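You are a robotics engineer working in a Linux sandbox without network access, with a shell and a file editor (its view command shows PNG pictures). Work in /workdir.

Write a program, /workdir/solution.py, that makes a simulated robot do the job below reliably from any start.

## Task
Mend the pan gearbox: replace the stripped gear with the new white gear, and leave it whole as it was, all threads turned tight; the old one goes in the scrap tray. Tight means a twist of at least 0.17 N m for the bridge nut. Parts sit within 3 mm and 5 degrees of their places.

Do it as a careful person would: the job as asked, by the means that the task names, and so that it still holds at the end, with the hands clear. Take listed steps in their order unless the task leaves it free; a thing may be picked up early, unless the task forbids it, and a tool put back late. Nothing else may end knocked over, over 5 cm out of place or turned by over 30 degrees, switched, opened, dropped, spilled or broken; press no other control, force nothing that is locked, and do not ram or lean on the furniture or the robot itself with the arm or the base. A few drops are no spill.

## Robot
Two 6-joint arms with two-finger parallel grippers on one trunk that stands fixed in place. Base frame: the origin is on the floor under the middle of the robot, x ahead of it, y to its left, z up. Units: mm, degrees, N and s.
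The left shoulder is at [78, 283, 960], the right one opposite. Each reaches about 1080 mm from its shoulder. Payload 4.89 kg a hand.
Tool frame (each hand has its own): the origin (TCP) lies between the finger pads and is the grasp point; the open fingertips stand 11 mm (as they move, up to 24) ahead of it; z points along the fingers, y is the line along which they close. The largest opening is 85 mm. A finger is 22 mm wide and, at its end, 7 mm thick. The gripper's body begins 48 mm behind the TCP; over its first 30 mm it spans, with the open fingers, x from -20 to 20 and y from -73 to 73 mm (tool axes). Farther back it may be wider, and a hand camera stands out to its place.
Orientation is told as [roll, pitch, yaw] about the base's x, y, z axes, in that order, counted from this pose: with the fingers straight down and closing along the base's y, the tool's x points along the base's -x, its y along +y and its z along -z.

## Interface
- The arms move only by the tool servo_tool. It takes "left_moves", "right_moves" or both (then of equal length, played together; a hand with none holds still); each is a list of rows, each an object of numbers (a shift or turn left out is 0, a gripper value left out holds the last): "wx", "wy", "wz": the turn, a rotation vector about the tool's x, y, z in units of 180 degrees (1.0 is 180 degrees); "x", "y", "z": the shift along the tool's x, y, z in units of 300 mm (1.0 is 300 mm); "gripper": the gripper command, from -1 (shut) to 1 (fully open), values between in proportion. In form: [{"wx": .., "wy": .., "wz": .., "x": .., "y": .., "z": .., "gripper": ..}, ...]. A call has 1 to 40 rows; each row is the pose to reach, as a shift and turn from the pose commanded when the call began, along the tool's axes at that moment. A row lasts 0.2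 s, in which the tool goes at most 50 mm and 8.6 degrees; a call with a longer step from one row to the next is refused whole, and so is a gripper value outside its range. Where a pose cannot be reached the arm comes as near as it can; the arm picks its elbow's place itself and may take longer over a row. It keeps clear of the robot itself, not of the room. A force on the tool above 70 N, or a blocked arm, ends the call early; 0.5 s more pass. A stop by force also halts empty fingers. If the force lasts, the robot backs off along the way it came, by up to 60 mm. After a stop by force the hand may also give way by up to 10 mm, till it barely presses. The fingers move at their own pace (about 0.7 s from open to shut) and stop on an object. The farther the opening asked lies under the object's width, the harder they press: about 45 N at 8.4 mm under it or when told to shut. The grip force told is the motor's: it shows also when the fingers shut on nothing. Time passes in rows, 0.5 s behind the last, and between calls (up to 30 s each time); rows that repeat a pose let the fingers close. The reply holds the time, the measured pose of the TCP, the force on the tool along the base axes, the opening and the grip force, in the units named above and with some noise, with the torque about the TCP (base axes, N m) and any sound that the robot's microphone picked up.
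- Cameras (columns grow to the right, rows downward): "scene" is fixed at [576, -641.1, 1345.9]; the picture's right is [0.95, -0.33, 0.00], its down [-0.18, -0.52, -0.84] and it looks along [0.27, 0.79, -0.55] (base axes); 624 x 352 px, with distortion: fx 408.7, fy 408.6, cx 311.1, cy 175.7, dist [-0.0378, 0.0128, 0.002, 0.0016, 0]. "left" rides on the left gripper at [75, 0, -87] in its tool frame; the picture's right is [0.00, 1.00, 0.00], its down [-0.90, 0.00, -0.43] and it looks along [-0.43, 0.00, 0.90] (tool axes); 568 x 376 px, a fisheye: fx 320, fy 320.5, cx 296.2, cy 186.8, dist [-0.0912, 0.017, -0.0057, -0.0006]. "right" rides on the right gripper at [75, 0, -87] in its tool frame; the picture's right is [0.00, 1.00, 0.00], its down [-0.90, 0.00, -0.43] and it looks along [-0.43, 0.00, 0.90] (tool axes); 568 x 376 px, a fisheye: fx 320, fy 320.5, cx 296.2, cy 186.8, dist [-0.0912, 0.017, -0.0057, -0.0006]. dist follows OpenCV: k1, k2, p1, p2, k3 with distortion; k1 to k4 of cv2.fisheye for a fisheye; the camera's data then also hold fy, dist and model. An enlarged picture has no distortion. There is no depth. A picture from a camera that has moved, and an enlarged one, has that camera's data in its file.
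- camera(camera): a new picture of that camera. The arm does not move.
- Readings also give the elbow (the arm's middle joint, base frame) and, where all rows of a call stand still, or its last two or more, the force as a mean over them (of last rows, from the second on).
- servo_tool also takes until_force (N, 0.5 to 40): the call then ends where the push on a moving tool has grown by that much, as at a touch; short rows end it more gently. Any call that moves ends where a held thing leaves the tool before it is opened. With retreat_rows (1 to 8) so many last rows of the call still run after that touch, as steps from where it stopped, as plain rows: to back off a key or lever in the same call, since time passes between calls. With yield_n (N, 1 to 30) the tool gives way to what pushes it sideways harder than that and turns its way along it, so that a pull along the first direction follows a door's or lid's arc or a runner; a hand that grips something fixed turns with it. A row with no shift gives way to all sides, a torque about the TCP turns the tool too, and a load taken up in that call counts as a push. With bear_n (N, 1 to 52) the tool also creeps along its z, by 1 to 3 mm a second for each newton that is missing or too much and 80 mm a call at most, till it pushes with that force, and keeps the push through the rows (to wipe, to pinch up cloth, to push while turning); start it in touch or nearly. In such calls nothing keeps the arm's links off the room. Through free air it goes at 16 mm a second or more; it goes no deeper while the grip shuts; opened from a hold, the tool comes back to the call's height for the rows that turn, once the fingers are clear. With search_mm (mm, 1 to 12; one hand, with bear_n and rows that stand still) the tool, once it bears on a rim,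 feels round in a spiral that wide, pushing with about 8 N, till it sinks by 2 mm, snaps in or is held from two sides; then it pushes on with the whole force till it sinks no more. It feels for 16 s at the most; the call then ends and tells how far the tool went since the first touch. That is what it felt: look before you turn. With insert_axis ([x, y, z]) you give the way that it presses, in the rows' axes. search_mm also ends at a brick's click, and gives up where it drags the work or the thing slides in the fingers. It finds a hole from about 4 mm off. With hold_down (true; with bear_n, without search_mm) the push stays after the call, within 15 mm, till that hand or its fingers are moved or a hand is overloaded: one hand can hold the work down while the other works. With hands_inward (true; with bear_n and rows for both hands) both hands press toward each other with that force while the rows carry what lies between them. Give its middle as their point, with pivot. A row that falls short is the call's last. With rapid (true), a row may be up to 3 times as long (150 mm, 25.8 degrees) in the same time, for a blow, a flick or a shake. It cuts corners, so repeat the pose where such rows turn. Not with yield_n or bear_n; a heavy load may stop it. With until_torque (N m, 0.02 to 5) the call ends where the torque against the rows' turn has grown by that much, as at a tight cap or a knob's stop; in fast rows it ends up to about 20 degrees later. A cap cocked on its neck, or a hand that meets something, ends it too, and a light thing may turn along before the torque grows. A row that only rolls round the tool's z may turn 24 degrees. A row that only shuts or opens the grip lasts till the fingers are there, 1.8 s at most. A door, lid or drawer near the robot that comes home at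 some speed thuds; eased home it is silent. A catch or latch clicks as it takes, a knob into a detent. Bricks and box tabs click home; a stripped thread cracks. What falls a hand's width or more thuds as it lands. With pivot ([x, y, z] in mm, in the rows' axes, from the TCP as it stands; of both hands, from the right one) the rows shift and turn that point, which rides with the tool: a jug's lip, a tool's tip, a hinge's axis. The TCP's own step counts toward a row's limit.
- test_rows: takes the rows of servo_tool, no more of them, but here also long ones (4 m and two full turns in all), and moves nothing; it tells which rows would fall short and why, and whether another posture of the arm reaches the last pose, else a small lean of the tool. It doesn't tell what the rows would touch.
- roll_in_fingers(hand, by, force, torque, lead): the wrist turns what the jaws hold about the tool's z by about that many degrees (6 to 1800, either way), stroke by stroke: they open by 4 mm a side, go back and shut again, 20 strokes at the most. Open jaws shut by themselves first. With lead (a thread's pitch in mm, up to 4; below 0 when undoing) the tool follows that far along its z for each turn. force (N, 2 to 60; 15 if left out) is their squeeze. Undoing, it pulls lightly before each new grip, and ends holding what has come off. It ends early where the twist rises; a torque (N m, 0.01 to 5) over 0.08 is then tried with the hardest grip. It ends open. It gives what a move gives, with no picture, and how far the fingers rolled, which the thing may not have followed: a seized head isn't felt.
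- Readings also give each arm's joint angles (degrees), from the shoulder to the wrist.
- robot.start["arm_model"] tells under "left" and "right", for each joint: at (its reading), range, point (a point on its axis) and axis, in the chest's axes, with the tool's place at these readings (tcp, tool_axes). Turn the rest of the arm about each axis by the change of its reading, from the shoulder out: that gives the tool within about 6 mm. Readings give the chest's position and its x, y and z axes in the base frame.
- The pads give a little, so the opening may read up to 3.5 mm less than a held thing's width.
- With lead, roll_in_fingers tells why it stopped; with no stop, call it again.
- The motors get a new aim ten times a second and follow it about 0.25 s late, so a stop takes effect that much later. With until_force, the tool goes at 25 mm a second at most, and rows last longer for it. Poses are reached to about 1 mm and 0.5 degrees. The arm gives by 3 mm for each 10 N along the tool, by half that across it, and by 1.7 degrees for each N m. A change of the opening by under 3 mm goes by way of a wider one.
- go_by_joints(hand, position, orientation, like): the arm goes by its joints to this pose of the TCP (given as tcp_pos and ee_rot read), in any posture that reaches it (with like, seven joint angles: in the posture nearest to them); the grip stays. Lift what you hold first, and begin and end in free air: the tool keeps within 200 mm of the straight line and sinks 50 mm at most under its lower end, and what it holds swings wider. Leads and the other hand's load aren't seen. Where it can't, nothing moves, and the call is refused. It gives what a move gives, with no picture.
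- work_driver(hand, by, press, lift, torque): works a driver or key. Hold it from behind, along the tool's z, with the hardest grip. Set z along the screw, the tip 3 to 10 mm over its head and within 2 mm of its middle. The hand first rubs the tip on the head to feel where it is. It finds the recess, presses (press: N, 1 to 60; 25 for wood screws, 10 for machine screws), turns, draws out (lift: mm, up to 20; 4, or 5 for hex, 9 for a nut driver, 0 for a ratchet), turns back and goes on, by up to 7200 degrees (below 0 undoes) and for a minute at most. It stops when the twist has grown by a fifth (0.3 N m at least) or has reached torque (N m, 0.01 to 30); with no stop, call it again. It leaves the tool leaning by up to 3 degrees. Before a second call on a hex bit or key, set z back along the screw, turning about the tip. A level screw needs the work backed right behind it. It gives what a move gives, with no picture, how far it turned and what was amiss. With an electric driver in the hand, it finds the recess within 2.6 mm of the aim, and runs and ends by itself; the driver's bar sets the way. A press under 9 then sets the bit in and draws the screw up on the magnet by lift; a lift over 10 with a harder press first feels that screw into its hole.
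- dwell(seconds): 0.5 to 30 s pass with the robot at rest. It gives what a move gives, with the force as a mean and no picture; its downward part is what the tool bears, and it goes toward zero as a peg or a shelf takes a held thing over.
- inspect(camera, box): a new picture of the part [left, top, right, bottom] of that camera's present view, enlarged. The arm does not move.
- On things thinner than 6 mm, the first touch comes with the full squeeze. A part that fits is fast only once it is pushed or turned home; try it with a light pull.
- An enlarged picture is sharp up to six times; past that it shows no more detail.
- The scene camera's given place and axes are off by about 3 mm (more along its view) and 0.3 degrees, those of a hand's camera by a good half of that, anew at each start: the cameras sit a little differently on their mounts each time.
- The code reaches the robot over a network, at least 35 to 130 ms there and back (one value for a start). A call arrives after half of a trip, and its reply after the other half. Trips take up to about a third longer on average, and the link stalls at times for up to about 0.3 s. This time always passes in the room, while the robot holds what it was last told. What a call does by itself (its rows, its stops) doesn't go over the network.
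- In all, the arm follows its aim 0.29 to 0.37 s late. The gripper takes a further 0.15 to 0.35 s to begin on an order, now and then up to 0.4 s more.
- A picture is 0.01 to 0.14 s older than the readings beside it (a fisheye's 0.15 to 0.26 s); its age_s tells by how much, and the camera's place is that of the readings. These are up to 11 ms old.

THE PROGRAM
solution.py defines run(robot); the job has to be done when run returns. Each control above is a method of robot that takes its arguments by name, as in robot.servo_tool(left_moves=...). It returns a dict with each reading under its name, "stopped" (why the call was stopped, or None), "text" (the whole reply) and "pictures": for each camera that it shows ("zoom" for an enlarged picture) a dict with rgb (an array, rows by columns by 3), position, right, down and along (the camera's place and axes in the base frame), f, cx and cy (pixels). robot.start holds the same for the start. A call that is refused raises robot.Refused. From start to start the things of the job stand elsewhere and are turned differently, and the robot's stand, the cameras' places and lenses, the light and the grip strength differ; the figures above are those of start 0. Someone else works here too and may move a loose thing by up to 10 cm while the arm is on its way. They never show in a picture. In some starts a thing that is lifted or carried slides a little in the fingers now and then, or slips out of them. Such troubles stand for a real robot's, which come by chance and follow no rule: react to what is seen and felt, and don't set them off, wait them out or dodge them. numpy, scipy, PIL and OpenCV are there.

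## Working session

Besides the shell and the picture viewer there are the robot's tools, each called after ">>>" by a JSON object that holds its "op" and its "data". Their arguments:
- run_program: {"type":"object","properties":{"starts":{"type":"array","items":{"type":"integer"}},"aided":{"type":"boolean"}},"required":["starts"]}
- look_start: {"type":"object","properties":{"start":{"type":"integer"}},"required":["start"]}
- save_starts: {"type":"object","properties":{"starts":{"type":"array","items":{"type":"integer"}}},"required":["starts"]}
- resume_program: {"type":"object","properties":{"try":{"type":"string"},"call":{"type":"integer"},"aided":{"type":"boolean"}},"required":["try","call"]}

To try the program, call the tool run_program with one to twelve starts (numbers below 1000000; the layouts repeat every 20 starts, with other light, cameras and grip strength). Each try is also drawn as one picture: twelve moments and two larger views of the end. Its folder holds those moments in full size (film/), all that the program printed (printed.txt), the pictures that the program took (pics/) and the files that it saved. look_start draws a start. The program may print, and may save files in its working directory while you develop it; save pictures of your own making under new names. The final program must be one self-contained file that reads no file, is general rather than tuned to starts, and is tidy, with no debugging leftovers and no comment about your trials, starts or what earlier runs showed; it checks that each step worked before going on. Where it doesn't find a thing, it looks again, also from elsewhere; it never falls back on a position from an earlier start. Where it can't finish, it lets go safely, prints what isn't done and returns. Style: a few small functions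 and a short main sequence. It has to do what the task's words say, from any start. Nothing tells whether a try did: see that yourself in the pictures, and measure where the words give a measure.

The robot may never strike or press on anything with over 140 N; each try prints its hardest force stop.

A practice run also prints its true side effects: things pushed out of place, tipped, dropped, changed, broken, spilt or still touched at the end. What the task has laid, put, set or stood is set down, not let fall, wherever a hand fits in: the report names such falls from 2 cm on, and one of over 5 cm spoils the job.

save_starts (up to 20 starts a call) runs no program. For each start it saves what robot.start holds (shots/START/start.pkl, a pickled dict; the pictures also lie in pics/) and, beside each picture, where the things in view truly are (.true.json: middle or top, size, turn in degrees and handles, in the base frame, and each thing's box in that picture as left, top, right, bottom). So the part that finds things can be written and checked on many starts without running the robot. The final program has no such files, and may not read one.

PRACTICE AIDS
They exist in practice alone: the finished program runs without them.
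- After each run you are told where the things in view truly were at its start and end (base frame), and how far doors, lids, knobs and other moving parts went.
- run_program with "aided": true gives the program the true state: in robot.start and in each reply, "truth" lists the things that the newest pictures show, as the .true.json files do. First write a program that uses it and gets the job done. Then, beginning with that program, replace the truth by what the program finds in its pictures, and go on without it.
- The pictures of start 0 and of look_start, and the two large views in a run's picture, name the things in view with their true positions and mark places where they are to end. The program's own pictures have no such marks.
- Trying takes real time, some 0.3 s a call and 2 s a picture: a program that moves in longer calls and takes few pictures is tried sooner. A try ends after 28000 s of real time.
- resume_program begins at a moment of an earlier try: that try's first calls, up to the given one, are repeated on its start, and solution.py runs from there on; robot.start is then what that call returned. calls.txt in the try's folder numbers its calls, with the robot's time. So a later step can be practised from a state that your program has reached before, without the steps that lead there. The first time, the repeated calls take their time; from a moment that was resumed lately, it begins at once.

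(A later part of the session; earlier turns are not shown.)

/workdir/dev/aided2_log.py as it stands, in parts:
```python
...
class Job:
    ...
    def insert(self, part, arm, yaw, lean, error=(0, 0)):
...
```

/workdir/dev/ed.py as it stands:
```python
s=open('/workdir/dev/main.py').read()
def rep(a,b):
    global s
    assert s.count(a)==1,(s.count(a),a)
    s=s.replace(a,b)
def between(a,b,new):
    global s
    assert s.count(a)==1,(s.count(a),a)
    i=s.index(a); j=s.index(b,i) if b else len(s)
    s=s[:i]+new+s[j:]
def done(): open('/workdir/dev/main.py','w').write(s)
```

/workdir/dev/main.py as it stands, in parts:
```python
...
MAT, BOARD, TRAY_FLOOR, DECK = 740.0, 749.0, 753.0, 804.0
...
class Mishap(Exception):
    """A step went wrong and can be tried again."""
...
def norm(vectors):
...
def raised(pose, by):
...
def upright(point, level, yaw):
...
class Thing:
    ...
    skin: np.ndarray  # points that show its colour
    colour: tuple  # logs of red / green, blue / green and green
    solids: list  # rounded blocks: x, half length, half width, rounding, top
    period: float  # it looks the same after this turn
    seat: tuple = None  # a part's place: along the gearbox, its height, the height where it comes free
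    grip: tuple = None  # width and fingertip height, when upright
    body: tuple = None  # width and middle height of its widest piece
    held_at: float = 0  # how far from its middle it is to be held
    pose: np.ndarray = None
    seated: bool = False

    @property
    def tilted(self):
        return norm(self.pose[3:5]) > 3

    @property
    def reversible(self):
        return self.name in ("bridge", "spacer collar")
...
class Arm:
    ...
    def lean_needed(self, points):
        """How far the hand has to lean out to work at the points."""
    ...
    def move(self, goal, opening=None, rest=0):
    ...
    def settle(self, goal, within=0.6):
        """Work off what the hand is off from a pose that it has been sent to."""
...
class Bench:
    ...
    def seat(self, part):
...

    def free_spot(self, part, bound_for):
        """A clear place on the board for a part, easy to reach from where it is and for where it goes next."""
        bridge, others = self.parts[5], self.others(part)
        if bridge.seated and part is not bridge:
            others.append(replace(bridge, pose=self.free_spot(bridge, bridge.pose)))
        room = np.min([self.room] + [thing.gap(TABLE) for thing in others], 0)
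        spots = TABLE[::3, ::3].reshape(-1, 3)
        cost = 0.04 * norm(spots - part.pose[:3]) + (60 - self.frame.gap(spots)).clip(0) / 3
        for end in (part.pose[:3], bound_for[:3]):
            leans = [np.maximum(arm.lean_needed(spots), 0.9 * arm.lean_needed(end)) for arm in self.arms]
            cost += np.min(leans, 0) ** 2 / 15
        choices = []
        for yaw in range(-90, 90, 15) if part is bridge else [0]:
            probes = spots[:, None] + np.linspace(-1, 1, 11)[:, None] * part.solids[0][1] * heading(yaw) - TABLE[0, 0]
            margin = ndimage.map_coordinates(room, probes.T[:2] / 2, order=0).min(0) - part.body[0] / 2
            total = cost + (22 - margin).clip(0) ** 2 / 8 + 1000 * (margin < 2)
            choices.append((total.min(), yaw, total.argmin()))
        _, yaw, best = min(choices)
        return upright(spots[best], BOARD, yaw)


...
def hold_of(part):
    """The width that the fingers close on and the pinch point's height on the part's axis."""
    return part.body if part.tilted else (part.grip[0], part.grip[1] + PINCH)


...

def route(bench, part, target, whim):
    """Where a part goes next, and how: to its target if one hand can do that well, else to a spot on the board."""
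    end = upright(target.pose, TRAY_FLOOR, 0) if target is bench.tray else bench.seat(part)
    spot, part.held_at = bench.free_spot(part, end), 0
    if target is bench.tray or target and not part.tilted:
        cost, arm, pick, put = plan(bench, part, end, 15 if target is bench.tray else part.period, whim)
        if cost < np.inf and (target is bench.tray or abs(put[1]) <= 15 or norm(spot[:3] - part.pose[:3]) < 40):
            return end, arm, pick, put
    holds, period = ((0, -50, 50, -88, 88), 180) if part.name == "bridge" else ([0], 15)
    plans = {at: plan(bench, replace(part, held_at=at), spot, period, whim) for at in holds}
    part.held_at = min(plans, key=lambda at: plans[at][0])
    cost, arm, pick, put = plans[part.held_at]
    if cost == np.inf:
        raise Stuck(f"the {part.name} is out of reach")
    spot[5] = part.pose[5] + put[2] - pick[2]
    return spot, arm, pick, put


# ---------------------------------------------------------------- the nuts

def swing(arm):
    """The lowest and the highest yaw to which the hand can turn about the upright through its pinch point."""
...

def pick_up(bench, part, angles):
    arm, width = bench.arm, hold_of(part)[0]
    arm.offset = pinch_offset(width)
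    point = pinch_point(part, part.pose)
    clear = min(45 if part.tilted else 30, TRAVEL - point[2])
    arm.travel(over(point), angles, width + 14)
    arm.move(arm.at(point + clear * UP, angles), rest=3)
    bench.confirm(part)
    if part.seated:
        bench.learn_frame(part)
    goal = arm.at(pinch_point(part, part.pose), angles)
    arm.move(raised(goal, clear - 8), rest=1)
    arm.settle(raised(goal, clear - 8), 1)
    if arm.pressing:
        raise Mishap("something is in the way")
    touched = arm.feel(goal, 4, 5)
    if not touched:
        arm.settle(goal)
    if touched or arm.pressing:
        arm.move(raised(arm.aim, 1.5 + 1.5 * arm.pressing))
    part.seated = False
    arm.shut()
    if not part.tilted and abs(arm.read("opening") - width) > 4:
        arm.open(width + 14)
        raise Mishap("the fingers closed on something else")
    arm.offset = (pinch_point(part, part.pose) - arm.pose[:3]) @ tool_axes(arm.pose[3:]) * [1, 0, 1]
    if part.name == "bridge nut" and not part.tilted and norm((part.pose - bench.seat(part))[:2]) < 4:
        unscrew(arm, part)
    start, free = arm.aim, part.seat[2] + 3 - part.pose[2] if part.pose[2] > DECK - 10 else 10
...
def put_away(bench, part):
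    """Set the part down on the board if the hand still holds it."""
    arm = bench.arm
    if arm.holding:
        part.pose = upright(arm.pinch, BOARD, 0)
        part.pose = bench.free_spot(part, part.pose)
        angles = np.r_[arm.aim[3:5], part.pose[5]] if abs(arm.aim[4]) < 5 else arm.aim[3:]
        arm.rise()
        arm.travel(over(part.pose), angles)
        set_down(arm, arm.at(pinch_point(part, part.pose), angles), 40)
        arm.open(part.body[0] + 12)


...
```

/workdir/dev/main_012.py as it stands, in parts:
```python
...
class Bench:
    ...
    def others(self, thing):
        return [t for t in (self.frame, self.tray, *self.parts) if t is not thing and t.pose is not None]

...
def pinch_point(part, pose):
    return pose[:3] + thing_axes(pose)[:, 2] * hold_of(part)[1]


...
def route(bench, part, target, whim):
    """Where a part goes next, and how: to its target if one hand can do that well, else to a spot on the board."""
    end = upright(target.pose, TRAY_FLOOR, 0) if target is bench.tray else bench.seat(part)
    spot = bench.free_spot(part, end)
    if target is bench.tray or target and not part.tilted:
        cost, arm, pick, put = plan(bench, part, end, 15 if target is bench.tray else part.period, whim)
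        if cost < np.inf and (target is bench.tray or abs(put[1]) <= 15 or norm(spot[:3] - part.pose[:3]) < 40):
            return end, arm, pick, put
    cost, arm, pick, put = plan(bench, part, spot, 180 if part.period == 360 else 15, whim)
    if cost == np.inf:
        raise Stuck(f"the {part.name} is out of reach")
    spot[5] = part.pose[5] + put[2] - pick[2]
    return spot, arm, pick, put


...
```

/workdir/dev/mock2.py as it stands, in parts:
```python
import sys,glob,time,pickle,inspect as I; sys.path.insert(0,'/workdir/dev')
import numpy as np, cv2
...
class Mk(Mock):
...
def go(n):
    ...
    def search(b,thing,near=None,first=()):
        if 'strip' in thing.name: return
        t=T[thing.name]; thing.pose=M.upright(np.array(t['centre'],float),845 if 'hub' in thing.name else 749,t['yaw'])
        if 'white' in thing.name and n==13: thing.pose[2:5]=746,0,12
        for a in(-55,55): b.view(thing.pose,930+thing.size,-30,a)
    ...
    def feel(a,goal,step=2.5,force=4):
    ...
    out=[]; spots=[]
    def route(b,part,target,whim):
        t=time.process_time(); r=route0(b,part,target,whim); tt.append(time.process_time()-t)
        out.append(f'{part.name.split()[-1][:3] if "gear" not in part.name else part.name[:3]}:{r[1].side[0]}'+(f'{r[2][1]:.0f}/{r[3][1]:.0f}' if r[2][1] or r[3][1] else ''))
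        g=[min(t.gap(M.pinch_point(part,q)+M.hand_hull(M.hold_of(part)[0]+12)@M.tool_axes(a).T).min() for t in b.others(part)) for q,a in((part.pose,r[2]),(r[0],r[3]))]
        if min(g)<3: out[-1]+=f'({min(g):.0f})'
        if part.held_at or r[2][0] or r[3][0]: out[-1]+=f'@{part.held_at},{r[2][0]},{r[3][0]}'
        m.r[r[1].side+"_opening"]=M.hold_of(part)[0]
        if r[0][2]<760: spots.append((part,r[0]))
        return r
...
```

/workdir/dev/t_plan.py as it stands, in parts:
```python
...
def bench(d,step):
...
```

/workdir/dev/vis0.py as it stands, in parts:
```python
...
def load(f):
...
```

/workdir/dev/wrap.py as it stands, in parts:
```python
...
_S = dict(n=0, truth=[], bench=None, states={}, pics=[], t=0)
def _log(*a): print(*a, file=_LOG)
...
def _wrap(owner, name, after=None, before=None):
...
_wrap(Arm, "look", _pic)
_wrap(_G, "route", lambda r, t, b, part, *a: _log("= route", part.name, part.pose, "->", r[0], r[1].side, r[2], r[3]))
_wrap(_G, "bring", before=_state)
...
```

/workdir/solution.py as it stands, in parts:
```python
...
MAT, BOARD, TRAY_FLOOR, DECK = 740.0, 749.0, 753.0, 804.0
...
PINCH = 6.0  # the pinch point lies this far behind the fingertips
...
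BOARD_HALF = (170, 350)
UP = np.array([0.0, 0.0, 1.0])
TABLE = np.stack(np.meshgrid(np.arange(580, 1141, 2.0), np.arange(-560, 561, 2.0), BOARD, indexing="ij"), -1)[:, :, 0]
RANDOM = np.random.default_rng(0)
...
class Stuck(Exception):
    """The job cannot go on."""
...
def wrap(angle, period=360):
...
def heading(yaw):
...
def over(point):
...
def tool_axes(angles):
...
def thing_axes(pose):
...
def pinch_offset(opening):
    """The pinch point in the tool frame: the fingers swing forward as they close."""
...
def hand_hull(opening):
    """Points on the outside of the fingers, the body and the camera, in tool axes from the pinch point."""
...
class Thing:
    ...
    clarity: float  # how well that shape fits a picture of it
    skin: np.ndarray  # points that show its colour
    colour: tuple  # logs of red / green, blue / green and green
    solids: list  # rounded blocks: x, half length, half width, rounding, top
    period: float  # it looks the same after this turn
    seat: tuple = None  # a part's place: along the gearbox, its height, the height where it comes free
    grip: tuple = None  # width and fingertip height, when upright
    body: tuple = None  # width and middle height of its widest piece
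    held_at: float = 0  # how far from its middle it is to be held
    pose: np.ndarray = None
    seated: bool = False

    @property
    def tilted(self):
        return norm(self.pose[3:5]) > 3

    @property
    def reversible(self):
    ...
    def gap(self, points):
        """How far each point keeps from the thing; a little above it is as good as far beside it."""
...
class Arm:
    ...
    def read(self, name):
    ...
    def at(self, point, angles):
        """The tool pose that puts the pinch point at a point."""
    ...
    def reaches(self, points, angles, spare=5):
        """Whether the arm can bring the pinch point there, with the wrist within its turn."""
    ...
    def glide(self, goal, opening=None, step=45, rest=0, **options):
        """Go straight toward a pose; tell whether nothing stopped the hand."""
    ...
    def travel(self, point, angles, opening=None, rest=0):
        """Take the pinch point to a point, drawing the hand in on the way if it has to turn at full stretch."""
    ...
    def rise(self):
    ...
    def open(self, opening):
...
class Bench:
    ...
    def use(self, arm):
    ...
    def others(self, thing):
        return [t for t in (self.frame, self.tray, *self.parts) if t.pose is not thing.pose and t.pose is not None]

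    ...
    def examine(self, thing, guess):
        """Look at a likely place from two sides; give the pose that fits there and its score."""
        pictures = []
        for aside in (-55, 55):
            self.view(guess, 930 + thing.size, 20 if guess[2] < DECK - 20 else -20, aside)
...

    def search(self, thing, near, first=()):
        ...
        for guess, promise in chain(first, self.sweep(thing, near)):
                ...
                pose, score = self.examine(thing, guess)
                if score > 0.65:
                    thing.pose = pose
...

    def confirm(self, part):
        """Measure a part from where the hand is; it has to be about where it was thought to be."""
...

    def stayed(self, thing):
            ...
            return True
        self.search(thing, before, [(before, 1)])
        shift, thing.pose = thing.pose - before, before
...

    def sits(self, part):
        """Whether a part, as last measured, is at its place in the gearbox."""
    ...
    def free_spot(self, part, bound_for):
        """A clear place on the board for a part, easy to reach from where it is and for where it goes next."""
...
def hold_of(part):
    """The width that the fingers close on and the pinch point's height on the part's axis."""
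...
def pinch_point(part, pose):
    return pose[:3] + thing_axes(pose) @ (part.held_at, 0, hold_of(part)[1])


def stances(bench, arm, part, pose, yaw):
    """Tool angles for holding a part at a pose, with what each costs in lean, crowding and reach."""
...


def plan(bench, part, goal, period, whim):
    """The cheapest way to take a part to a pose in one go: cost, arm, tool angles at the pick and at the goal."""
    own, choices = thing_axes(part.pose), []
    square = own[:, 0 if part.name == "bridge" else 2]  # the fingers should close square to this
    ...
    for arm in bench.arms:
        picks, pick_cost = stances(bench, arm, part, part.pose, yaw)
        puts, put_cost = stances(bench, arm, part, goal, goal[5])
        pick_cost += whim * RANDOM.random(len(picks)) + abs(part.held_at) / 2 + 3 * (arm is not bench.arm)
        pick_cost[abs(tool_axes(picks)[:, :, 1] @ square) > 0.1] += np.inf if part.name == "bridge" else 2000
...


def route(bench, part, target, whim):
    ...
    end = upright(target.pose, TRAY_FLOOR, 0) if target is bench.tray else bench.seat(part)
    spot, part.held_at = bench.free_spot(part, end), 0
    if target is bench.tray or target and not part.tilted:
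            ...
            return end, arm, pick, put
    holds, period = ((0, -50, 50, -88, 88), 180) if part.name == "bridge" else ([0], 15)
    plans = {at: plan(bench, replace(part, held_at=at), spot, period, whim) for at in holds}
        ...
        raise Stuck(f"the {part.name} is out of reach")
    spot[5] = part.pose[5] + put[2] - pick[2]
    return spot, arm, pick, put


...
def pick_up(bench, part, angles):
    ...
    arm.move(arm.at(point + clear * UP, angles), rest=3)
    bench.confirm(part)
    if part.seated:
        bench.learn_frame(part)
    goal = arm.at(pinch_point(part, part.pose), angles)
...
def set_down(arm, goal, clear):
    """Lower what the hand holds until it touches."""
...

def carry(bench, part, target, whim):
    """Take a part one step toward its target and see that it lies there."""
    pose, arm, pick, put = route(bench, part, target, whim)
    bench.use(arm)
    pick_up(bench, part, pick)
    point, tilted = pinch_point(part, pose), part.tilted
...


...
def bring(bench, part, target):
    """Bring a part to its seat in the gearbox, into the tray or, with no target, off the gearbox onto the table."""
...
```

```bash
cd /workdir; cat > /tmp/e.py <<'E'
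import sys; sys.path.insert(0,'/workdir/dev')
from ed import *
rep('''    held_at: float = 0  # how far from its middle it is to be held
''','')
rep("return pose[:3] + thing_axes(pose) @ (part.held_at, 0, hold_of(part)[1])","return pose[:3] + thing_axes(pose)[:, 2] * hold_of(part)[1]")
rep("if t.pose is not thing.pose and t.pose is not None]","if t is not thing and t.pose is not None]")
between('''def stances(''','''def plan(''','''def stances(bench, arm, part, point, yaw, opening):
    """Tool angles for working on a part at a point, with what each costs in lean and crowding."""
    angles = np.array(list(product([0], range(-45, 61, 15), wrap(yaw + np.arange(0, 360, 15)))), float)
    axes, hull = tool_axes(angles), hand_hull(opening)
    hand, wrist = point + hull @ axes.transpose(0, 2, 1), arm.wrist(point, angles)[0]
    gaps = np.min([thing.gap(hand) for thing in bench.others(part)], 0)
    cost = 0.02 * angles[:, 1] ** 2 + abs(angles[:, 2]) / 60 + 4 * (6 - gaps.min(1)).clip(0, 14)
    spare = 5 + abs(angles[:, 1]) * (part.name == "bridge nut" and point[2] > DECK)
    behind_tips = hull[:, 2] < -20
    fine = [arm.reaches(over(point), angles, spare),
            axes[:, 0, 2] > -0.3,  # the camera is not on the low side
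            hand[:, behind_tips, 2].min(1) > min(point[2], BOARD), gaps[:, behind_tips].min(1) > -1,
            wrist[..., 2].min(0) > BOARD + 85, bench.frame.gap(wrist - 70 * UP).min(0) > 60,
            abs(wrist[0, :, 1] - bench.middle[1]) < BOARD_HALF[1] + 40]
    return angles, np.where(np.all(fine, 0), cost, np.inf)


''')
rep('''        picks, pick_cost = stances(bench, arm, part, part.pose, yaw)
        puts, put_cost = stances(bench, arm, part, goal, goal[5])
''','''        picks, pick_cost = stances(bench, arm, part, pinch_point(part, part.pose), yaw, opening)
        puts, put_cost = stances(bench, arm, part, pinch_point(part, goal), goal[5], opening)
''')
rep("own, choices = thing_axes(part.pose), []","own, opening, choices = thing_axes(part.pose), hold_of(part)[0] + 12, []")
rep(" + abs(part.held_at) / 2","")
rep("spot, part.held_at = bench.free_spot(part, end), 0","spot = bench.free_spot(part, end)")
between('''    holds, period = (''','''    spot[5] =''','''    cost, arm, pick, put = plan(bench, part, spot, 180 if part.name == "bridge" else 15, whim)
    if cost == np.inf:
        return None
''')
rep('''def carry(bench, part, target, whim):
    """Take a part one step toward its target and see that it lies there."""
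    pose, arm, pick, put = route(bench, part, target, whim)
    bench.use(arm)
''','''def drag_clear(bench, part, whim):
    """Press the shut fingertips on a part that lies close by the gearbox and draw it away."""
    across = heading(bench.frame.pose[5] + 90)
    away = 45 * across * np.sign((part.pose - bench.frame.pose)[:3] @ across)
    axes, choices = thing_axes(part.pose), []
    for arm, along in product(bench.arms, np.unique(np.linspace(-1, 1, 5) * part.solids[0][1])):
        point = part.pose[:3] + axes @ (along, 0, part.body[1]) + (PINCH + 3) * UP
        angles, cost = stances(bench, arm, part, point, bench.frame.pose[5], 0)
        cost += stances(bench, arm, part, point + away, bench.frame.pose[5], 0)[1]
        cost += whim * RANDOM.random(len(cost)) + abs(along) / 4
        choices.append((cost.min(), arm, point, angles[cost.argmin()]))
    cost, arm, point, angles = min(choices, key=lambda choice: choice[0])
    if cost == np.inf or bench.frame.gap(part.pose[:3] * (1 - UP)) > 60:
        raise Stuck(f"the {part.name} is out of reach")
    bench.use(arm)
    arm.offset = pinch_offset(0)
    arm.travel(over(point), angles, 0)
    set_down(arm, arm.at(point, angles), 40)
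    arm.glide(arm.aim + np.r_[away, 0, 0, 0], step=3, bear_n=5)
    arm.rise()
    bench.look_again(part, part.pose + np.r_[away, 0, 0, 0])


def carry(bench, part, target, whim):
    """Take a part one step toward its target and see that it lies there."""
    cramped = part.name == "bridge" and part.pose[2] < DECK - 30 and bench.frame.gap(part.pose[:3] * (1 - UP)) < 25
    way = not cramped and route(bench, part, target, whim)
    if not way:
        return drag_clear(bench, part, whim)
    pose, arm, pick, put = way
    bench.use(arm)
''')
rep('''    bench.confirm(part)
    part.seated = bench.sits(part)
''','''    if tilted:
        bench.look_again(part, pose)
    else:
        bench.confirm(part)
    part.seated = bench.sits(part)
''')
rep('''    def confirm(self, part):''','''    def look_again(self, thing, pose):
        self.search(thing, pose, [(pose, 1)])

    def confirm(self, part):''')
rep("self.search(thing, before, [(before, 1)])","self.look_again(thing, before)")
rep("if score > 0.65:","if score > 0.6:")
rep("for aside in (-55, 55):","for aside in (-70, 70):")
done()
E
python /tmp/e.py
python - <<'E'
s=open('/workdir/dev/wrap.py').read()
s=s.replace('''_log("= route", part.name, part.pose, "->", r[0], r[1].side, r[2], r[3]))''','''_log("= route", part.name, part.pose, "->", *(r and (r[0], r[1].side, r[2], r[3]) or [None])))
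_wrap(_G, "drag_clear", before=lambda *a: print(_S["n"], "drag", end=" "))''')
open('/workdir/dev/wrap.py','w').write(s)
E
cat > dev/res <<'E'
#!/bin/bash
# res RUNDIR CALL NSTEPS : build a solution that resumes a try, with the part of the current step lost
cd /workdir; dev/mk; cat >> solution.py <<P
def _run(robot):
    D = _pickle.load(open("/workdir/runs/$1/dev.pkl", "rb")); S = D["states"][max(k for k in D["states"] if k <= $2)]
    now = robot.start; robot.start = _pickle.load(open("/workdir/shots/${1##*start}/start.pkl", "rb")); b = Bench(robot)
    for t, (p, s) in zip((b.frame, b.tray, *b.parts), S["things"]): t.pose, t.seated = p, s
    for a, v in zip(b.arms, S["arms"]):
        a.lens["position"] = v["lens"]; a.reply = now; a.aim = a.pose; a.parked = a.pose[0] < 480
        if not a.parked: b.arm = a
    b.room = np.float64(D["room"]); b.middle = np.percentile(TABLE[b.room > 4], (1, 99), 0).mean(0)
    white, stripped, *rest = b.parts
    steps = ([(p, None) for p in reversed(rest)] + [(stripped, b.tray)] + [(p, b.frame) for p in (white, *rest)])[S["step"]:][:$3]
    _S["step0"] = S["step"]
    b.search(steps[0][0], np.array([$4, 749.0]))
    for p, t in steps: bring(b, p, t)
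P
E
chmod +x dev/res; dev/two mock2.py 4 13; dev/res 013_start42 436 1 898,-132
```

```text
Traceback (most recent call last):
  File "/workdir/dev/mock2.py", line 55, in <module>
    for n in list(map(int,sys.argv[2:]))[int(sys.argv[1])::2]: go(n)
                                                               ~~^^^
  File "/workdir/dev/mock2.py", line 47, in go
    M.run(m)
    ~~~~~^^^
  File "/workdir/dev/main.py", line 1008, in run
    bring(bench, part, target)
    ~~~~~^^^^^^^^^^^^^^^^^^^^^
  File "/workdir/dev/main.py", line 977, in bring
    carry(bench, part, target, 6 * len(mishaps))
    ~~~~~^^^^^^^^^^^^^^^^^^^^^^^^^^^^^^^^^^^^^^^
  File "/workdir/dev/main.py", line 913, in carry
    way = not cramped and route(bench, part, target, whim)
                          ~~~~~^^^^^^^^^^^^^^^^^^^^^^^^^^^
  File "/workdir/dev/mock2.py", line 42, in route
    if part.held_at or r[2][0] or r[3][0]: out[-1]+=f'@{part.held_at},{r[2][0]},{r[3][0]}'
       ^^^^^^^^^^^^
AttributeError: 'Thing' object has no attribute 'held_at'
Traceback (most recent call last):
  File "/workdir/dev/mock2.py", line 55, in <module>
    for n in list(map(int,sys.argv[2:]))[int(sys.argv[1])::2]: go(n)
                                                               ~~^^^
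  File "/workdir/dev/mock2.py", line 47, in go
    M.run(m)
    ~~~~~^^^
  File "/workdir/dev/main.py", line 1008, in run
    bring(bench, part, target)
    ~~~~~^^^^^^^^^^^^^^^^^^^^^
  File "/workdir/dev/main.py", line 977, in bring
    carry(bench, part, target, 6 * len(mishaps))
    ~~~~~^^^^^^^^^^^^^^^^^^^^^^^^^^^^^^^^^^^^^^^
  File "/workdir/dev/main.py", line 913, in carry
    way = not cramped and route(bench, part, target, whim)
                          ~~~~~^^^^^^^^^^^^^^^^^^^^^^^^^^^
  File "/workdir/dev/mock2.py", line 42, in route
    if part.held_at or r[2][0] or r[3][0]: out[-1]+=f'@{part.held_at},{r[2][0]},{r[3][0]}'
       ^^^^^^^^^^^^
AttributeError: 'Thing' object has no attribute 'held_at'
```

>>> {"op": "save_starts", "data": {"starts": [24,25,29,30,35,37,42]}}

```text
shots/24: start.pkl, pics/000_scene.true.json, pics/000_right.true.json, pics/000_left.true.json
shots/25: start.pkl, pics/000_scene.true.json, pics/000_right.true.json, pics/000_left.true.json
shots/29: start.pkl, pics/000_scene.true.json, pics/000_right.true.json, pics/000_left.true.json
shots/30: start.pkl, pics/000_scene.true.json, pics/000_right.true.json, pics/000_left.true.json
shots/35: start.pkl, pics/000_scene.true.json, pics/000_right.true.json, pics/000_left.true.json
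shots/37: start.pkl, pics/000_scene.true.json, pics/000_right.true.json, pics/000_left.true.json
shots/42: start.pkl, pics/000_scene.true.json, pics/000_right.true.json, pics/000_left.true.json
```

```bash
cd /workdir; sed -i '/part.held_at/d' dev/mock2.py; dev/two mock2.py 4 13
```

```text
13 477 869 0.7 hub:r nut:r nut:l bri:r out:r bla:r col:l str:l(-8) whi:r-15/-30 whi:r-15/-30 whi:r-15/-30 whi:r-15/-30 whi:r-15/-30 whi:r-15/-30 whi:r-15/-30 whi:r-15/-30 whi:r-15/-30 whi:r-15/-30 whi:r-15/-30 whi:r-15/-30 whi:r-15/-30 whi:r-15/-30 whi:r-15/-30 whi:r-15/-30 whi:r-15/-30 whi:r-15/-30 whi:r-15/-30 whi:r-15/-30
4 569 1034 0.7 hub:r nut:r nut:r15/15 bri:r out:r-15/-15 bla:r-15/-15 col:r str:l-30/-30(-8) whi:r-15/-15 col:r bla:r-15/-15 out:r-15/-15 bri:r nut:r15/15 nut:r hub:r
Stopped: the white gear does not get there: . Not done: fit the white gear, fit the spacer collar, fit the black gear, fit the output gear, fit the bridge, fit the bridge nut, fit the bridge nut, fit the turntable hub, see that the stripped gear is in the tray.
```

>>> {"op": "resume_program", "data": {"try": "013_start42", "call": 436, "aided": true}}

```text
start 42: the program ran to its end; ended at 1491 s after 298 calls; force stops 0; side effects: none; picture: runs/015_start42/film.png
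truly, at the start (base frame, mm): gearbox frame middle [849.0, -95.0, 800.0], turned -129.0 degrees; white gear middle [928.0, -284.0, 758.0], turned -6.0 degrees; black gear middle [851.0, -93.0, 824.0], turned -129.0 degrees; output gear middle [830.0, -119.0, 838.0], turned -129.0 degrees; gearbox bridge middle [849.0, -95.0, 842.0], turned -129.0 degrees; bridge nut middle [903.0, -29.0, 851.0], turned -129.0 degrees; bridge nut middle [796.0, -161.0, 851.0], turned -129.0 degrees; turntable hub middle [830.0, -119.0, 853.0], turned -129.0 degrees; stripped gear middle [872.0, -67.0, 815.0], turned -129.0 degrees; scrap top [806.0, 129.0, 753.0], turned 148.0 degrees
truly, at the end (base frame, mm): gearbox frame middle [850.0, -95.0, 800.0], turned -129.0 degrees; white gear middle [873.0, -66.0, 815.0], turned 51.0 degrees; spacer collar middle [872.0, -66.0, 831.0], turned -110.0 degrees; black gear middle [852.0, -92.0, 824.0], turned -124.0 degrees; output gear middle [830.0, -118.0, 838.0], turned -126.0 degrees; gearbox bridge middle [904.0, -140.0, 751.0], turned -129.0 degrees; bridge nut middle [801.0, 34.0, 756.0], turned -141.0 degrees; bridge nut middle [757.0, -228.0, 756.0], turned 140.0 degrees; turntable hub middle [740.0, -38.0, 757.0], turned -144.0 degrees; stripped gear middle [806.0, 131.0, 762.0], turned -149.0 degrees; scrap top [806.0, 129.0, 753.0], turned 148.0 degrees; gearbox project board middle [828.0, -43.0, 748.0], turned -92.0 degrees; leaflet middle [1136.0, 66.0, 873.0], turned -86.0 degrees; scrap tray middle [806.0, 129.0, 759.0], turned 148.0 degrees
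6 drag 21 drag 37 drag 46 drag 62 drag 77 drag 92 drag 107 drag 122 drag 137 drag 152 drag 168 drag 183 drag 198 drag 207 drag 222 drag 237 drag 252 drag 268 drag 283 drag Traceback (most recent call last):
  File "solution.py", line 1103, in _run
    for p, t in steps: bring(b, p, t)
                       ~~~~~^^^^^^^^^
  File "solution.py", line 1055, in inner
    try: r = f(*a, **k)
             ~^^^^^^^^^
  File "solution.py", line 985, in bring
    raise Stuck(f"the {part.name} does not get there: {'; '.join(mishaps)}")
<run_path>.Stuck: the bridge does not get there: 
calls 298 time 1491.3
```

```bash
cd /workdir; dev/lg 015_start42 6 37 200 | grep -v -E "lie|view|refit.*find"
```

```text
 7 834.4 r travel<drag_clear r5 [ 870. -160.9 911.3 0. -0.1 -24.3] F [-0.5 -0.4 -0.4] Tz 0.01 o 0.2 31.0 
 8 835.5 r set_down<drag_clear r2 [ 870.8 -159.1 825.8 -0.1 -0.1 -24.2] F [0.1 0.3 0.7] Tz 0.01 o 0.2 31.4 
 9 839.6 r feel<set_down r22 [ 871.1 -159.3 788. -0.1 -0.1 -24.2] F [0.7 0. 0.7] Tz -0.02 o 0.2 29.9 stopped in row 18 (right hand): the force on the tool changed by as much as was asked; the commande
 10 843.6 r drag_clear<carry r16 [ 905.8 -189. 775.5 -0.1 0.1 -24.2] F [ 0. 0.3 -0.2] Tz 0.01 o 0.2 31.3 
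 11 844.9 r rise<drag_clear r3 [ 903.4 -188. 910.3 0. 0. -24.2] F [ 0.2 0.2 -0.3] Tz 0.03 o 0.2 30.4 
 examine 15 bridge score 0.26 [ 947.7 -157.9 736.4 92.8 13.9 401.4] err [ 44.1 -20.4 -14.7] yaw 170.4 truetilt 0 3.5s
 examine 21 bridge score 1.43 [ 904.4 -138.6 749. 0. 0. 231.1] err [0.4 1.4 0.5] yaw 0.1 truetilt 0 4.0s
 22 867.3 r travel<drag_clear r11 [ 902.8 -142.3 909.1 0.1 -15.2 80.9] F [-0.4 0.2 -0.2] Tz -0.02 o 0.0 26.8 
 23 868.7 r set_down<drag_clear r3 [ 903. -141.5 818.2 0.1 -15.2 80.9] F [-0.5 -0.3 -0.3] Tz 0.01 o 0.0 26.8 
 24 872.9 r feel<set_down r22 [ 903.3 -141.2 779.8 0.1 -15.2 80.9] F [ 0. -0.4 -0.3] Tz 0.0 o 0.0 26.3 stopped in row 18 (right hand): the force on the tool changed by as much as was asked; the comman
 25 876.6 r drag_clear<carry r15 [ 937.4 -166.6 774.9 0.1 -15.4 80.9] F [-6.5 2.6 8.9] Tz -0.02 o 0.0 29.7 
 26 878.0 r rise<drag_clear r3 [ 937.3 -172.1 904.9 -0.2 -15.2 80.9] F [0.8 0.1 0.8] Tz 0.0 o 0.0 26.5 
 27 878.9 r rise<use r1 [ 937. -170.4 909.7 -0.2 -15.2 80.9] F [0.9 0.5 0.2] Tz 0.02 o 0.0 26.9 
 examine 31 bridge score 0.28 [ 940.3 -161.8 750.6 100.7 23. 406.1] err [ 36.8 -25.1 -1. ] yaw 175.1 truetilt 0 3.5s
 examine 37 bridge score 1.40 [ 904.1 -138.7 749. 0. 0. 231. ] err [0.1 0.3 0.5] yaw 0.0 truetilt 0 4.2s
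```

```bash
cd /workdir; cat > /tmp/e.py <<'E'
import sys; sys.path.insert(0,'/workdir/dev')
from ed import *
rep('''    pose: np.ndarray = None
''','''    held_at: float = 0  # how far from its middle it is taken
    pose: np.ndarray = None
''')
rep("return pose[:3] + thing_axes(pose)[:, 2] * hold_of(part)[1]","return pose[:3] + thing_axes(pose) @ (part.held_at, 0, hold_of(part)[1])")
rep("return part.body if part.tilted else","return part.body if part.tilted and part.name != \"bridge\" else")
rep('''    behind_tips = hull[:, 2] < -20
''','''    behind_tips, landed = hull[:, 2] < -20, np.dstack([hand[..., :2], hand[..., 2].clip(point[2] - 3)])
''')
rep('''gaps[:, behind_tips].min(1) > -1,
''','''gaps[:, behind_tips].min(1) > -1,
            bench.frame.gap(landed).min(1) > -1,
''')
between('''def route(''','''

# ---------------------------------------------------------------- the nuts''','''def route(bench, part, target, whim):
    """Where a part goes next, and how: to its target if one hand can do that well, else to a spot on the board."""
    end = upright(target.pose, TRAY_FLOOR, 0) if target is bench.tray else bench.seat(part)
    spot, part.held_at = bench.free_spot(part, end), 0
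    if target is bench.tray or target and not part.tilted:
        cost, arm, pick, put = plan(bench, part, end, 15 if target is bench.tray else part.period, whim)
        if cost < np.inf and (target is bench.tray or abs(put[1]) <= 15 or norm(spot[:3] - part.pose[:3]) < 40):
            return end, arm, pick, put
    choices = []
    for held_at in (0, -45, 45, -82, 82) if part.name == "bridge" and not part.seated else [0]:
        part.held_at = held_at
        cost, *way = plan(bench, part, spot, 180 if part.name == "bridge" else 15, whim)
        choices.append((cost + abs(held_at) / 5, held_at, *way))
    cost, part.held_at, arm, pick, put = min(choices, key=lambda choice: choice[0])
    spot[5] = part.pose[5] + put[2] - pick[2]
    return (spot, arm, pick, put) if cost < np.inf else None
''')
between('''def drag_clear(''','''    pose, arm, pick, put = way''','''def shove(bench, bridge, whim):
    """Push the bridge lengthwise with shut fingers, so that one end stands out where it can be gripped."""
    choices = []
    for arm, way in product(bench.arms, heading(bridge.pose[5] + np.array([0, 180]))):
        start, end, free_end = (bridge.pose[:3] + along * way + (PINCH + 1) * UP for along in (-120, -50, 140))
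        (angles, cost), (_, more) = (stances(bench, arm, bridge, point, bridge.pose[5], 0) for point in (start, end))
        room = min(thing.gap(free_end) for thing in bench.others(bridge))
        cost += more + whim * RANDOM.random(len(cost)) + min(a.lean_needed(free_end) for a in bench.arms) - min(room, 35)
        choices.append((cost.min(), arm, start, end, angles[cost.argmin()]))
    cost, arm, start, end, angles = min(choices, key=lambda choice: choice[0])
    if cost < np.inf:
        bench.use(arm)
        arm.offset = pinch_offset(0)
        arm.travel(over(start), angles, 0)
        reach_down(arm, arm.at(start, angles), 40)
        arm.feel(arm.aim + np.r_[end - start, 0, 0, 0], 4, 10)
        bench.look_again(bridge, bridge.pose + 0.8 * np.r_[end - start, 0, 0, 0])
    return cost < np.inf


def carry(bench, part, target, whim):
    """Take a part one step toward its target and see that it lies there."""
    way = route(bench, part, target, whim)
    if not way:
        if part.name == "bridge" and shove(bench, part, whim):
            return
        raise Stuck(f"the {part.name} is out of reach")
''')
between('''    goal = arm.at(pinch_point(part, part.pose), angles)
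    arm.move(raised(goal, clear - 8)''','''    part.seated = False''','''    reach_down(arm, arm.at(pinch_point(part, part.pose), angles), clear - 8)
''')
rep('''def pick_up(''','''def reach_down(arm, goal, clear):
    """Line the empty hand up over a pose and lower it there, or to just above what it meets."""
    arm.move(raised(goal, clear), rest=1)
    arm.settle(raised(goal, clear), 1)
    if arm.pressing:
        raise Mishap("something is in the way")
    touched = arm.feel(goal, 4, 5)
    if not touched:
        arm.settle(goal)
    if touched or arm.pressing:
        arm.move(raised(arm.aim, 1.5 + 1.5 * arm.pressing))


def pick_up(''')
done()
E
python /tmp/e.py; sed -i 's/"drag_clear"/"shove"/; s/"drag"/"shove"/' dev/wrap.py; sed -i "s/        if 'strip' in thing.name: return/        if thing.pose is not None: return/" dev/mock2.py; dev/two mock2.py 4 13 && dev/res 013_start42 436 1 898,-132
```

```text
13 372 718 0.8 hub:r nut:r nut:l bri:r out:r bla:r col:l str:l(-8) whi:r-15/-30 whi:r col:l bla:l out:r bri:r nut:l nut:r hub:r
4 569 1034 0.8 hub:r nut:r nut:r15/15 bri:r out:r-15/-15 bla:r-15/-15 col:r str:l-30/-30(-8) whi:r-15/-15 col:r bla:r-15/-15 out:r-15/-15 bri:r nut:r15/15 nut:r hub:r
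```

>>> {"op": "resume_program", "data": {"try": "013_start42", "call": 436, "aided": true}}

```text
start 42: the program ran to its end; ended at 939 s after 70 calls; force stops 0; side effects: none; picture: runs/016_start42/film.png
truly, at the start (base frame, mm): gearbox frame middle [849.0, -95.0, 800.0], turned -129.0 degrees; white gear middle [928.0, -284.0, 758.0], turned -6.0 degrees; black gear middle [851.0, -93.0, 824.0], turned -129.0 degrees; output gear middle [830.0, -119.0, 838.0], turned -129.0 degrees; gearbox bridge middle [849.0, -95.0, 842.0], turned -129.0 degrees; bridge nut middle [903.0, -29.0, 851.0], turned -129.0 degrees; bridge nut middle [796.0, -161.0, 851.0], turned -129.0 degrees; turntable hub middle [830.0, -119.0, 853.0], turned -129.0 degrees; stripped gear middle [872.0, -67.0, 815.0], turned -129.0 degrees; scrap top [806.0, 129.0, 753.0], turned 148.0 degrees
truly, at the end (base frame, mm): gearbox frame middle [850.0, -94.0, 800.0], turned -129.0 degrees; white gear middle [872.0, -66.0, 815.0], turned 51.0 degrees; black gear middle [851.0, -92.0, 824.0], turned -173.0 degrees; output gear middle [830.0, -118.0, 838.0], turned -126.0 degrees; gearbox bridge middle [850.0, -94.0, 842.0], turned -129.0 degrees; bridge nut middle [801.0, 34.0, 756.0], turned -141.0 degrees; bridge nut middle [756.0, -228.0, 756.0], turned 140.0 degrees; turntable hub middle [740.0, -38.0, 757.0], turned -144.0 degrees; stripped gear middle [805.0, 131.0, 762.0], turned -149.0 degrees; scrap top [806.0, 129.0, 753.0], turned 148.0 degrees; gearbox project board middle [827.0, -43.0, 748.0], turned -92.0 degrees; scrap tray middle [806.0, 129.0, 759.0], turned 148.0 degrees; leaflet middle [1136.0, 66.0, 873.0], turned -86.0 degrees
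6 shove 27 carry bridge - it is not in the fingers
calls 70 time 938.9
```

```bash
cd /workdir; dev/lg 016_start42 6 56 135 | grep -v -E "lie|view|refit.*find|travel|settle|rise"; dev/res 013_start24 362 1 952,-239
```

```text
 8 837.7 r reach_down<shove r3 [969.4 -41.2 820.1 0.1 -30.2 65.7] F [0.3 0.3 0.2] Tz -0.03 o 0.0 30.5 
 12 844.4 r feel<reach_down r11 [970.5 -48.3 779.9 0.2 -30.1 65.7] F [0.5 0.5 0.4] Tz 0.04 o 0.0 30.8 stopped in row 11 (right hand): t
 13 845.3 r reach_down<shove r1 [970.7 -48.2 782. 0.1 -30.2 65.7] F [-0.2 0.6 0.1] Tz -0.03 o 0.0 30.6 
 14 849.7 r feel<shove r18 [ 926.9 -103.5 782.8 0.3 -30. 65.8] F [ 2.7 -1.1 2.5] Tz 0.06 o 0.0 30.9 
 examine 19 bridge score 1.37 [ 882.3 -165.8 749. 0. 0. -129. ] err [0.3 1.2 0.5] yaw 0.0 truetilt 0 3.6s
= route bridge [ 882.3 -165.8 749. 0. 0. -129. ] -> [ 886. -230. 749. 0. 0. -120.] right [ 0. -15. 51.] [ 0. -15. 60.]
 21 865.8 r pick_up<carry r6 [ 826.5 -237.5 796. 0. -15. 51.1] F [0.9 1. 1.2] Tz -0.02 o 43.8 0.0 
 refit 22 confirm<pick_up bridge score 1.35 [ 881.6 -166.4 749. 0. 0. -128.9] moved [-0.7 -0.6] err [-0.4 0.6 0.5] yaw 0.1 truetilt 0
 23 867.3 r reach_down<pick_up r2 [ 825.9 -236.1 787.8 0. -15. 51.1] F [-0.2 -0.5 -0.1] Tz -0.01 o 43.8 0.2 
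 25 870.1 r feel<reach_down r6 [ 829.3 -233.6 777.2 0.1 -15. 51.1] F [-0.7 -0.3 1. ] Tz -0.02 o 43.8 0.8 stopped in row 6 (right hand):
 26 871.1 r reach_down<pick_up r1 [ 828.5 -233. 779.4 0. -15. 51.1] F [0.9 0. 0.2] Tz -0.06 o 43.8 0.0 
 27 872.6 r shut<pick_up r1 [ 828.4 -233. 779.9 0. -15. 51.1] F [-0.7 -0.6 1.5] Tz 0.0 o 0.0 30.1 
!! MISHAP carry Mishap('it is not in the fingers')
 examine 35 bridge score 1.39 [ 882.7 -165.8 749. 0. 0. 231.1] err [0.7 1.2 0.5] yaw 0.1 truetilt 0 3.7s
= route bridge [ 882.7 -165.8 749. 0. 0. 231.1] -> [ 886. -230. 749. 0. 0. 240.] right [ 0. -15. 51.1] [ 0. -15. 60.]
 37 891.9 r pick_up<carry r6 [ 826.9 -231. 792.2 -0.3 -15.2 51.4] F [0.4 0.1 0.7] Tz 0.03 o 44.7 0.0 
 refit 38 confirm<pick_up bridge score 1.36 [ 881.8 -166.8 749. 0. 0. 231.2] moved [-0.8 -1. ] err [-0.2 0.2 0.5] yaw 0.2 truetilt 0
 39 893.5 r reach_down<pick_up r2 [ 826.6 -233. 785.3 -0.3 -15.2 51.4] F [ 0.4 0.4 -0.3] Tz -0.01 o 44.7 0.1 
 41 896.6 r feel<reach_down r6 [ 827.2 -234. 773. 0. -15. 51. ] F [-0.7 0.8 1. ] Tz -0.03 o 44.7 0.0 stopped in row 6 (right hand): the
 42 897.6 r reach_down<pick_up r1 [ 827.3 -233.9 773.9 0. -15. 51. ] F [-0.8 0.1 0.4] Tz 0.0 o 44.7 0.0 
 43 899.8 r shut<pick_up r1 [ 827.1 -233.8 774.6 0. -15. 51. ] F [-0.6 -0.4 2.1] Tz -0.01 o 29.9 39.9 
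 44 901.1 r feel<pick_up r3 [ 827.3 -232.7 783.9 -0.1 -14.9 50.9] F [ 1.5 -0.5 -0.7] Tz -0.04 o 29.9 39.7 
 47 905.4 r set_down<carry r3 [ 842.7 -305.5 793.6 0. -15.1 59.8] F [-0.7 -0.3 -2. ] Tz 0.02 o 29.9 40.3 
 48 908.0 r feel<set_down r13 [ 841.7 -305.2 774.7 0. -15.3 59.8] F [-0.4 -0.9 0.9] Tz -0.01 o 29.9 40.1 stopped in row 10 (right hand)
 49 909.4 r open<carry r1 [ 841.6 -305.2 774.7 0. -15.3 59.7] F [ 0.6 -0.4 0. ] Tz 0.0 o 42.5 0.1 
 50 910.7 r carry<bring r3 [ 841.8 -305.1 797.6 0. -15.3 59.7] F [-0.5 0.8 -0.1] Tz 0.01 o 42.5 0.1 
 refit 51 confirm<carry bridge score 1.59 [ 885.3 -230.3 749. 0. 0. 239.7] moved [-0.7 -0.3] err [ 0.3 -0.3 0.5] yaw -0.3 truetilt 0
= route bridge [ 885.3 -230.3 749. 0. 0. 239.7] -> [ 850. -93.7 839. 0. 0. -129.2] right [ 0. 0. 59.7] [ 0. 0. 50.8]
 54 916.7 r pick_up<carry r6 [ 886.6 -228.9 797.4 0. 0. 59.7] F [0.4 0. 0.4] Tz 0.02 o 44.6 0.0 
 refit 55 confirm<pick_up bridge score 1.47 [ 885.5 -230.3 749. 0. 0. 239.7] moved [ 0.2 -0. ] err [ 0.5 -0.3 0.5] yaw -0.3 truetilt 0
 56 918.1 r reach_down<pick_up r2 [ 886.7 -229. 788.4 0. 0. 59.7] F [0.2 0.7 0.4] Tz 0.0 o 44.6 0.1 
```

>>> {"op": "resume_program", "data": {"try": "013_start24", "call": 362, "aided": true}}

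```text
start 24: the program ran to its end; ended at 1537 s after 382 calls; force stops 0; side effects: none; picture: runs/017_start24/film.png
truly, at the start (base frame, mm): gearbox frame middle [893.0, -181.0, 800.0], turned -108.0 degrees; white gear middle [873.0, -6.0, 758.0], turned -177.0 degrees; spacer collar middle [904.0, -146.0, 831.0], turned -108.0 degrees; black gear middle [894.0, -178.0, 824.0], turned -108.0 degrees; output gear middle [883.0, -210.0, 838.0], turned -108.0 degrees; gearbox bridge middle [893.0, -181.0, 842.0], turned -108.0 degrees; bridge nut middle [920.0, -100.0, 851.0], turned -108.0 degrees; bridge nut middle [866.0, -262.0, 851.0], turned -108.0 degrees; turntable hub middle [883.0, -210.0, 853.0], turned -108.0 degrees; stripped gear middle [904.0, -146.0, 815.0], turned -108.0 degrees; scrap top [1018.0, 138.0, 753.0], turned -93.0 degrees
truly, at the end (base frame, mm): gearbox frame middle [893.0, -180.0, 800.0], turned -108.0 degrees; white gear middle [905.0, -145.0, 815.0], turned -108.0 degrees; spacer collar middle [905.0, -146.0, 831.0], turned 167.0 degrees; black gear middle [894.0, -177.0, 824.0], turned -111.0 degrees; output gear middle [883.0, -209.0, 838.0], turned 56.0 degrees; gearbox bridge middle [999.0, -132.0, 751.0], turned -111.0 degrees; bridge nut middle [856.0, 93.0, 756.0], turned -123.0 degrees; bridge nut middle [819.0, -92.0, 756.0], turned 173.0 degrees; turntable hub middle [807.0, -320.0, 757.0], turned -75.0 degrees; stripped gear middle [1018.0, 140.0, 762.0], turned -60.0 degrees; scrap top [1019.0, 138.0, 753.0], turned -93.0 degrees; gearbox project board middle [948.0, -11.0, 748.0], turned -94.0 degrees; scrap tray middle [1019.0, 138.0, 759.0], turned -93.0 degrees; leaflet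 middle [1245.0, -50.0, 873.0], turned -88.0 degrees
6 shove 17 shove 34 shove 52 shove 72 shove 90 shove 108 shove 124 shove 142 shove 159 shove 178 shove 196 shove 219 shove 241 shove 262 shove 279 shove 300 shove 317 shove 339 shove 360 shove Traceback (most recent call last):
  File "solution.py", line 1110, in _run
    for p, t in steps: bring(b, p, t)
                       ~~~~~^^^^^^^^^
  File "solution.py", line 1062, in inner
    try: r = f(*a, **k)
             ~^^^^^^^^^
  File "solution.py", line 992, in bring
    raise Stuck(f"the {part.name} does not get there: {'; '.join(mishaps)}")
<run_path>.Stuck: the bridge does not get there: 
calls 382 time 1537.2
```

```bash
cd /workdir; grep -E "^  examine" runs/017_start24/log.txt | sed -E 's/ +/ /g' | cut -c1-75 | head -6; grep -E "feel<shove" runs/017_start24/log.txt | sed -E 's/ +/ /g' | cut -c1-130 | head -4; cat > /tmp/q.py <<'E'
import sys; sys.path.insert(0,'/workdir/dev'); sys.argv=['',1]
from t_plan import *
b=bench('013_start24',12); t=b.parts[5]
for p in ([952,-239],[934,-286],[970,-192]):
    t.pose=np.r_[p,749,0,0,-111.]; spot=b.free_spot(t,b.seat(t)); print(p,spot)
    for h in (0,-45,45,-82,82):
        t.held_at=h; a=b.arms[1]
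        for q in (t.pose,spot):
            A,c=stances(b,a,t,pinch_point(t,q),q[5],42); k=(abs(wrap(A[:,2]-q[5],180))<1)&(c<1e9); print('  ',h,A[k,1:].astype(int).tolist(),end='')
        print()
E
python /tmp/q.py
```

```text
 examine 6 bridge score 1.32 [ 951.8 -237.3 749. 0. 0. 249. ] err [-0.2 1.7
 examine 17 bridge score 1.30 [ 973.6 -182. 749. 0. 0. 248.7] err [-1.4 1. 
 examine 28 bridge score 0.51 [ 994.3 -134.1 746.9 -2.3 -10.9 429.4] err [1
 examine 34 bridge score 1.29 [ 979.1 -169.9 749. 0. 0. 248.7] err [-0.9 1.
 examine 46 bridge score 0.45 [ 993.5 -133.6 749. 0. 0. 429. ] err [13.5 37
 examine 52 bridge score 1.30 [ 979.2 -169.9 749. 0. 0. -111.2] err [-0.8 1
 12 747.1 r feel<shove r18 [ 934.5 -283.1 773.8 -0.1 -0.2 69. ] F [-0.4 0. -0.1] Tz -0.03 o 0.5 32.3 right joints allow a turn abo
 23 772.9 r feel<shove r18 [ 947.8 -252.9 779.8 0. -15.1 83.9] F [1.4 2.3 4. ] Tz 0.0 o 0.0 30.1 right joints allow a turn about t
 41 808.0 r feel<shove r18 [ 936.7 -275.9 777.2 0.2 -15. 68.9] F [3.3 0.5 0.6] Tz -0.02 o 0.0 31.4 right joints allow a turn about
 61 844.9 r feel<shove r18 [ 935.9 -281.3 775. 0.2 -15.1 68.5] F [1.7 1. 3. ] Tz -0.02 o 0.0 29.8 right joints allow a turn about 
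[952, -239] [ 946. -326.  749.    0.    0.    0.]
   0 []   0 [[-15, 0], [0, 0]]
   -45 []   -45 []
   45 []   45 [[-30, 0], [-15, 0]]
   -82 []   -82 [[-30, 0]]
   82 [[-15, 69], [0, -111], [0, 69], [15, -111]]   82 [[-30, 0]]
[934, -286] [ 946. -326.  749.    0.    0.    0.]
   0 []   0 [[-15, 0], [0, 0]]
   -45 []   -45 []
   45 [[-15, 69], [0, -111], [0, 69], [15, -111]]   45 [[-30, 0], [-15, 0]]
   -82 []   -82 [[-30, 0]]
   82 [[-15, -111], [0, -111], [0, 69], [15, 69]]   82 [[-30, 0]]
[970, -192] [ 946. -326.  749.    0.    0.    0.]
   0 []   0 [[-15, 0], [0, 0]]
   -45 []   -45 []
   45 []   45 [[-30, 0], [-15, 0]]
   -82 []   -82 [[-30, 0]]
   82 []   82 [[-30, 0]]
```

```bash
cd /workdir; cat > /tmp/e.py <<'E'
import sys; sys.path.insert(0,'/workdir/dev')
from ed import *
rep('''    def free_spot(self, part, bound_for):
        """A clear place on the board for a part, easy to reach from where it is and for where it goes next."""''','''    def free_spots(self, part, bound_for):
        """Clear places on the board for a part, best first: easy to reach from where it is and for where it goes."""''')
rep("self.free_spot(bridge, bridge.pose)","self.free_spots(bridge, bridge.pose)[0]")
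rep('''        _, yaw, best = min(choices)
        return upright(spots[best], BOARD, yaw)
''','''        return [upright(spots[best], BOARD, yaw) for _, yaw, best in sorted(choices)]
''')
rep("bench.free_spot(part, part.pose)","bench.free_spots(part, part.pose)[0]")
between('''    spot, part.held_at = bench.free_spot(''','''

# ---------------------------------------------------------------- the nuts''','''    spots, part.held_at = bench.free_spots(part, end), 0
    if target is bench.tray or target and not part.tilted:
        cost, arm, pick, put = plan(bench, part, end, 15 if target is bench.tray else part.period, whim)
        if cost < np.inf and (target is bench.tray or abs(put[1]) <= 15 or norm((spots[0] - part.pose)[:3]) < 40):
            return end, arm, pick, put
    holds = (0, -45, 45, -82, 82) if part.name == "bridge" and not part.seated else [0]
    for spot in spots:
        choices = []
        for held_at in holds:
            part.held_at = held_at
            cost, *way = plan(bench, part, spot, 180 if part.name == "bridge" else 15, whim)
            choices.append((cost + abs(held_at) / 5, held_at, *way))
        cost, part.held_at, arm, pick, put = min(choices, key=lambda choice: choice[0])
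        if cost < np.inf:
            return upright(spot, BOARD, part.pose[5] + put[2] - pick[2]), arm, pick, put
    return None
''')
done()
E
python /tmp/e.py; grep -n "def plan" -A22 dev/main.py
```

```text
706:def plan(bench, part, goal, period, whim):
707-    """The cheapest way to take a part to a pose in one go: cost, arm, tool angles at the pick and at the goal."""
708-    own, opening, choices = thing_axes(part.pose), hold_of(part)[0] + 12, []
709-    square = own[:, 0 if part.name == "bridge" else 2]  # the fingers should close square to this
710-    yaw = bearing(square) if part.tilted else part.pose[5]
711-    for arm in bench.arms:
712-        picks, pick_cost = stances(bench, arm, part, pinch_point(part, part.pose), yaw, opening)
713-        puts, put_cost = stances(bench, arm, part, pinch_point(part, goal), goal[5], opening)
714-        pick_cost += whim * RANDOM.random(len(picks)) + 3 * (arm is not bench.arm)
715-        pick_cost[abs(tool_axes(picks)[:, :, 1] @ square) > 0.1] += np.inf if part.name == "bridge" else 2000
716-        tilt = np.degrees(np.arccos(((own[:, 2] @ tool_axes(picks)) @ (UP @ tool_axes(puts)).T).clip(-1, 1)))
717-        cost = pick_cost[:, None] + put_cost + 0.1 * tilt ** 2
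718-        cost[abs(wrap((picks[:, 2:] - yaw) - (puts[:, 2] - goal[5]), period)) > 1] = np.inf
719-        if goal[2] > DECK or not part.tilted:
720-            cost[tilt > 3] = np.inf
721-        pick, put = np.unravel_index(cost.argmin(), cost.shape)
722-        choices.append((cost.min(), arm, picks[pick], puts[put]))
723-    return min(choices, key=lambda choice: choice[0])
724-
725-
726-def route(bench, part, target, whim):
727-    """Where a part goes next, and how: to its target if one hand can do that well, else to a spot on the board."""
728-    end = upright(target.pose, TRAY_FLOOR, 0) if target is bench.tray else bench.seat(part)
```

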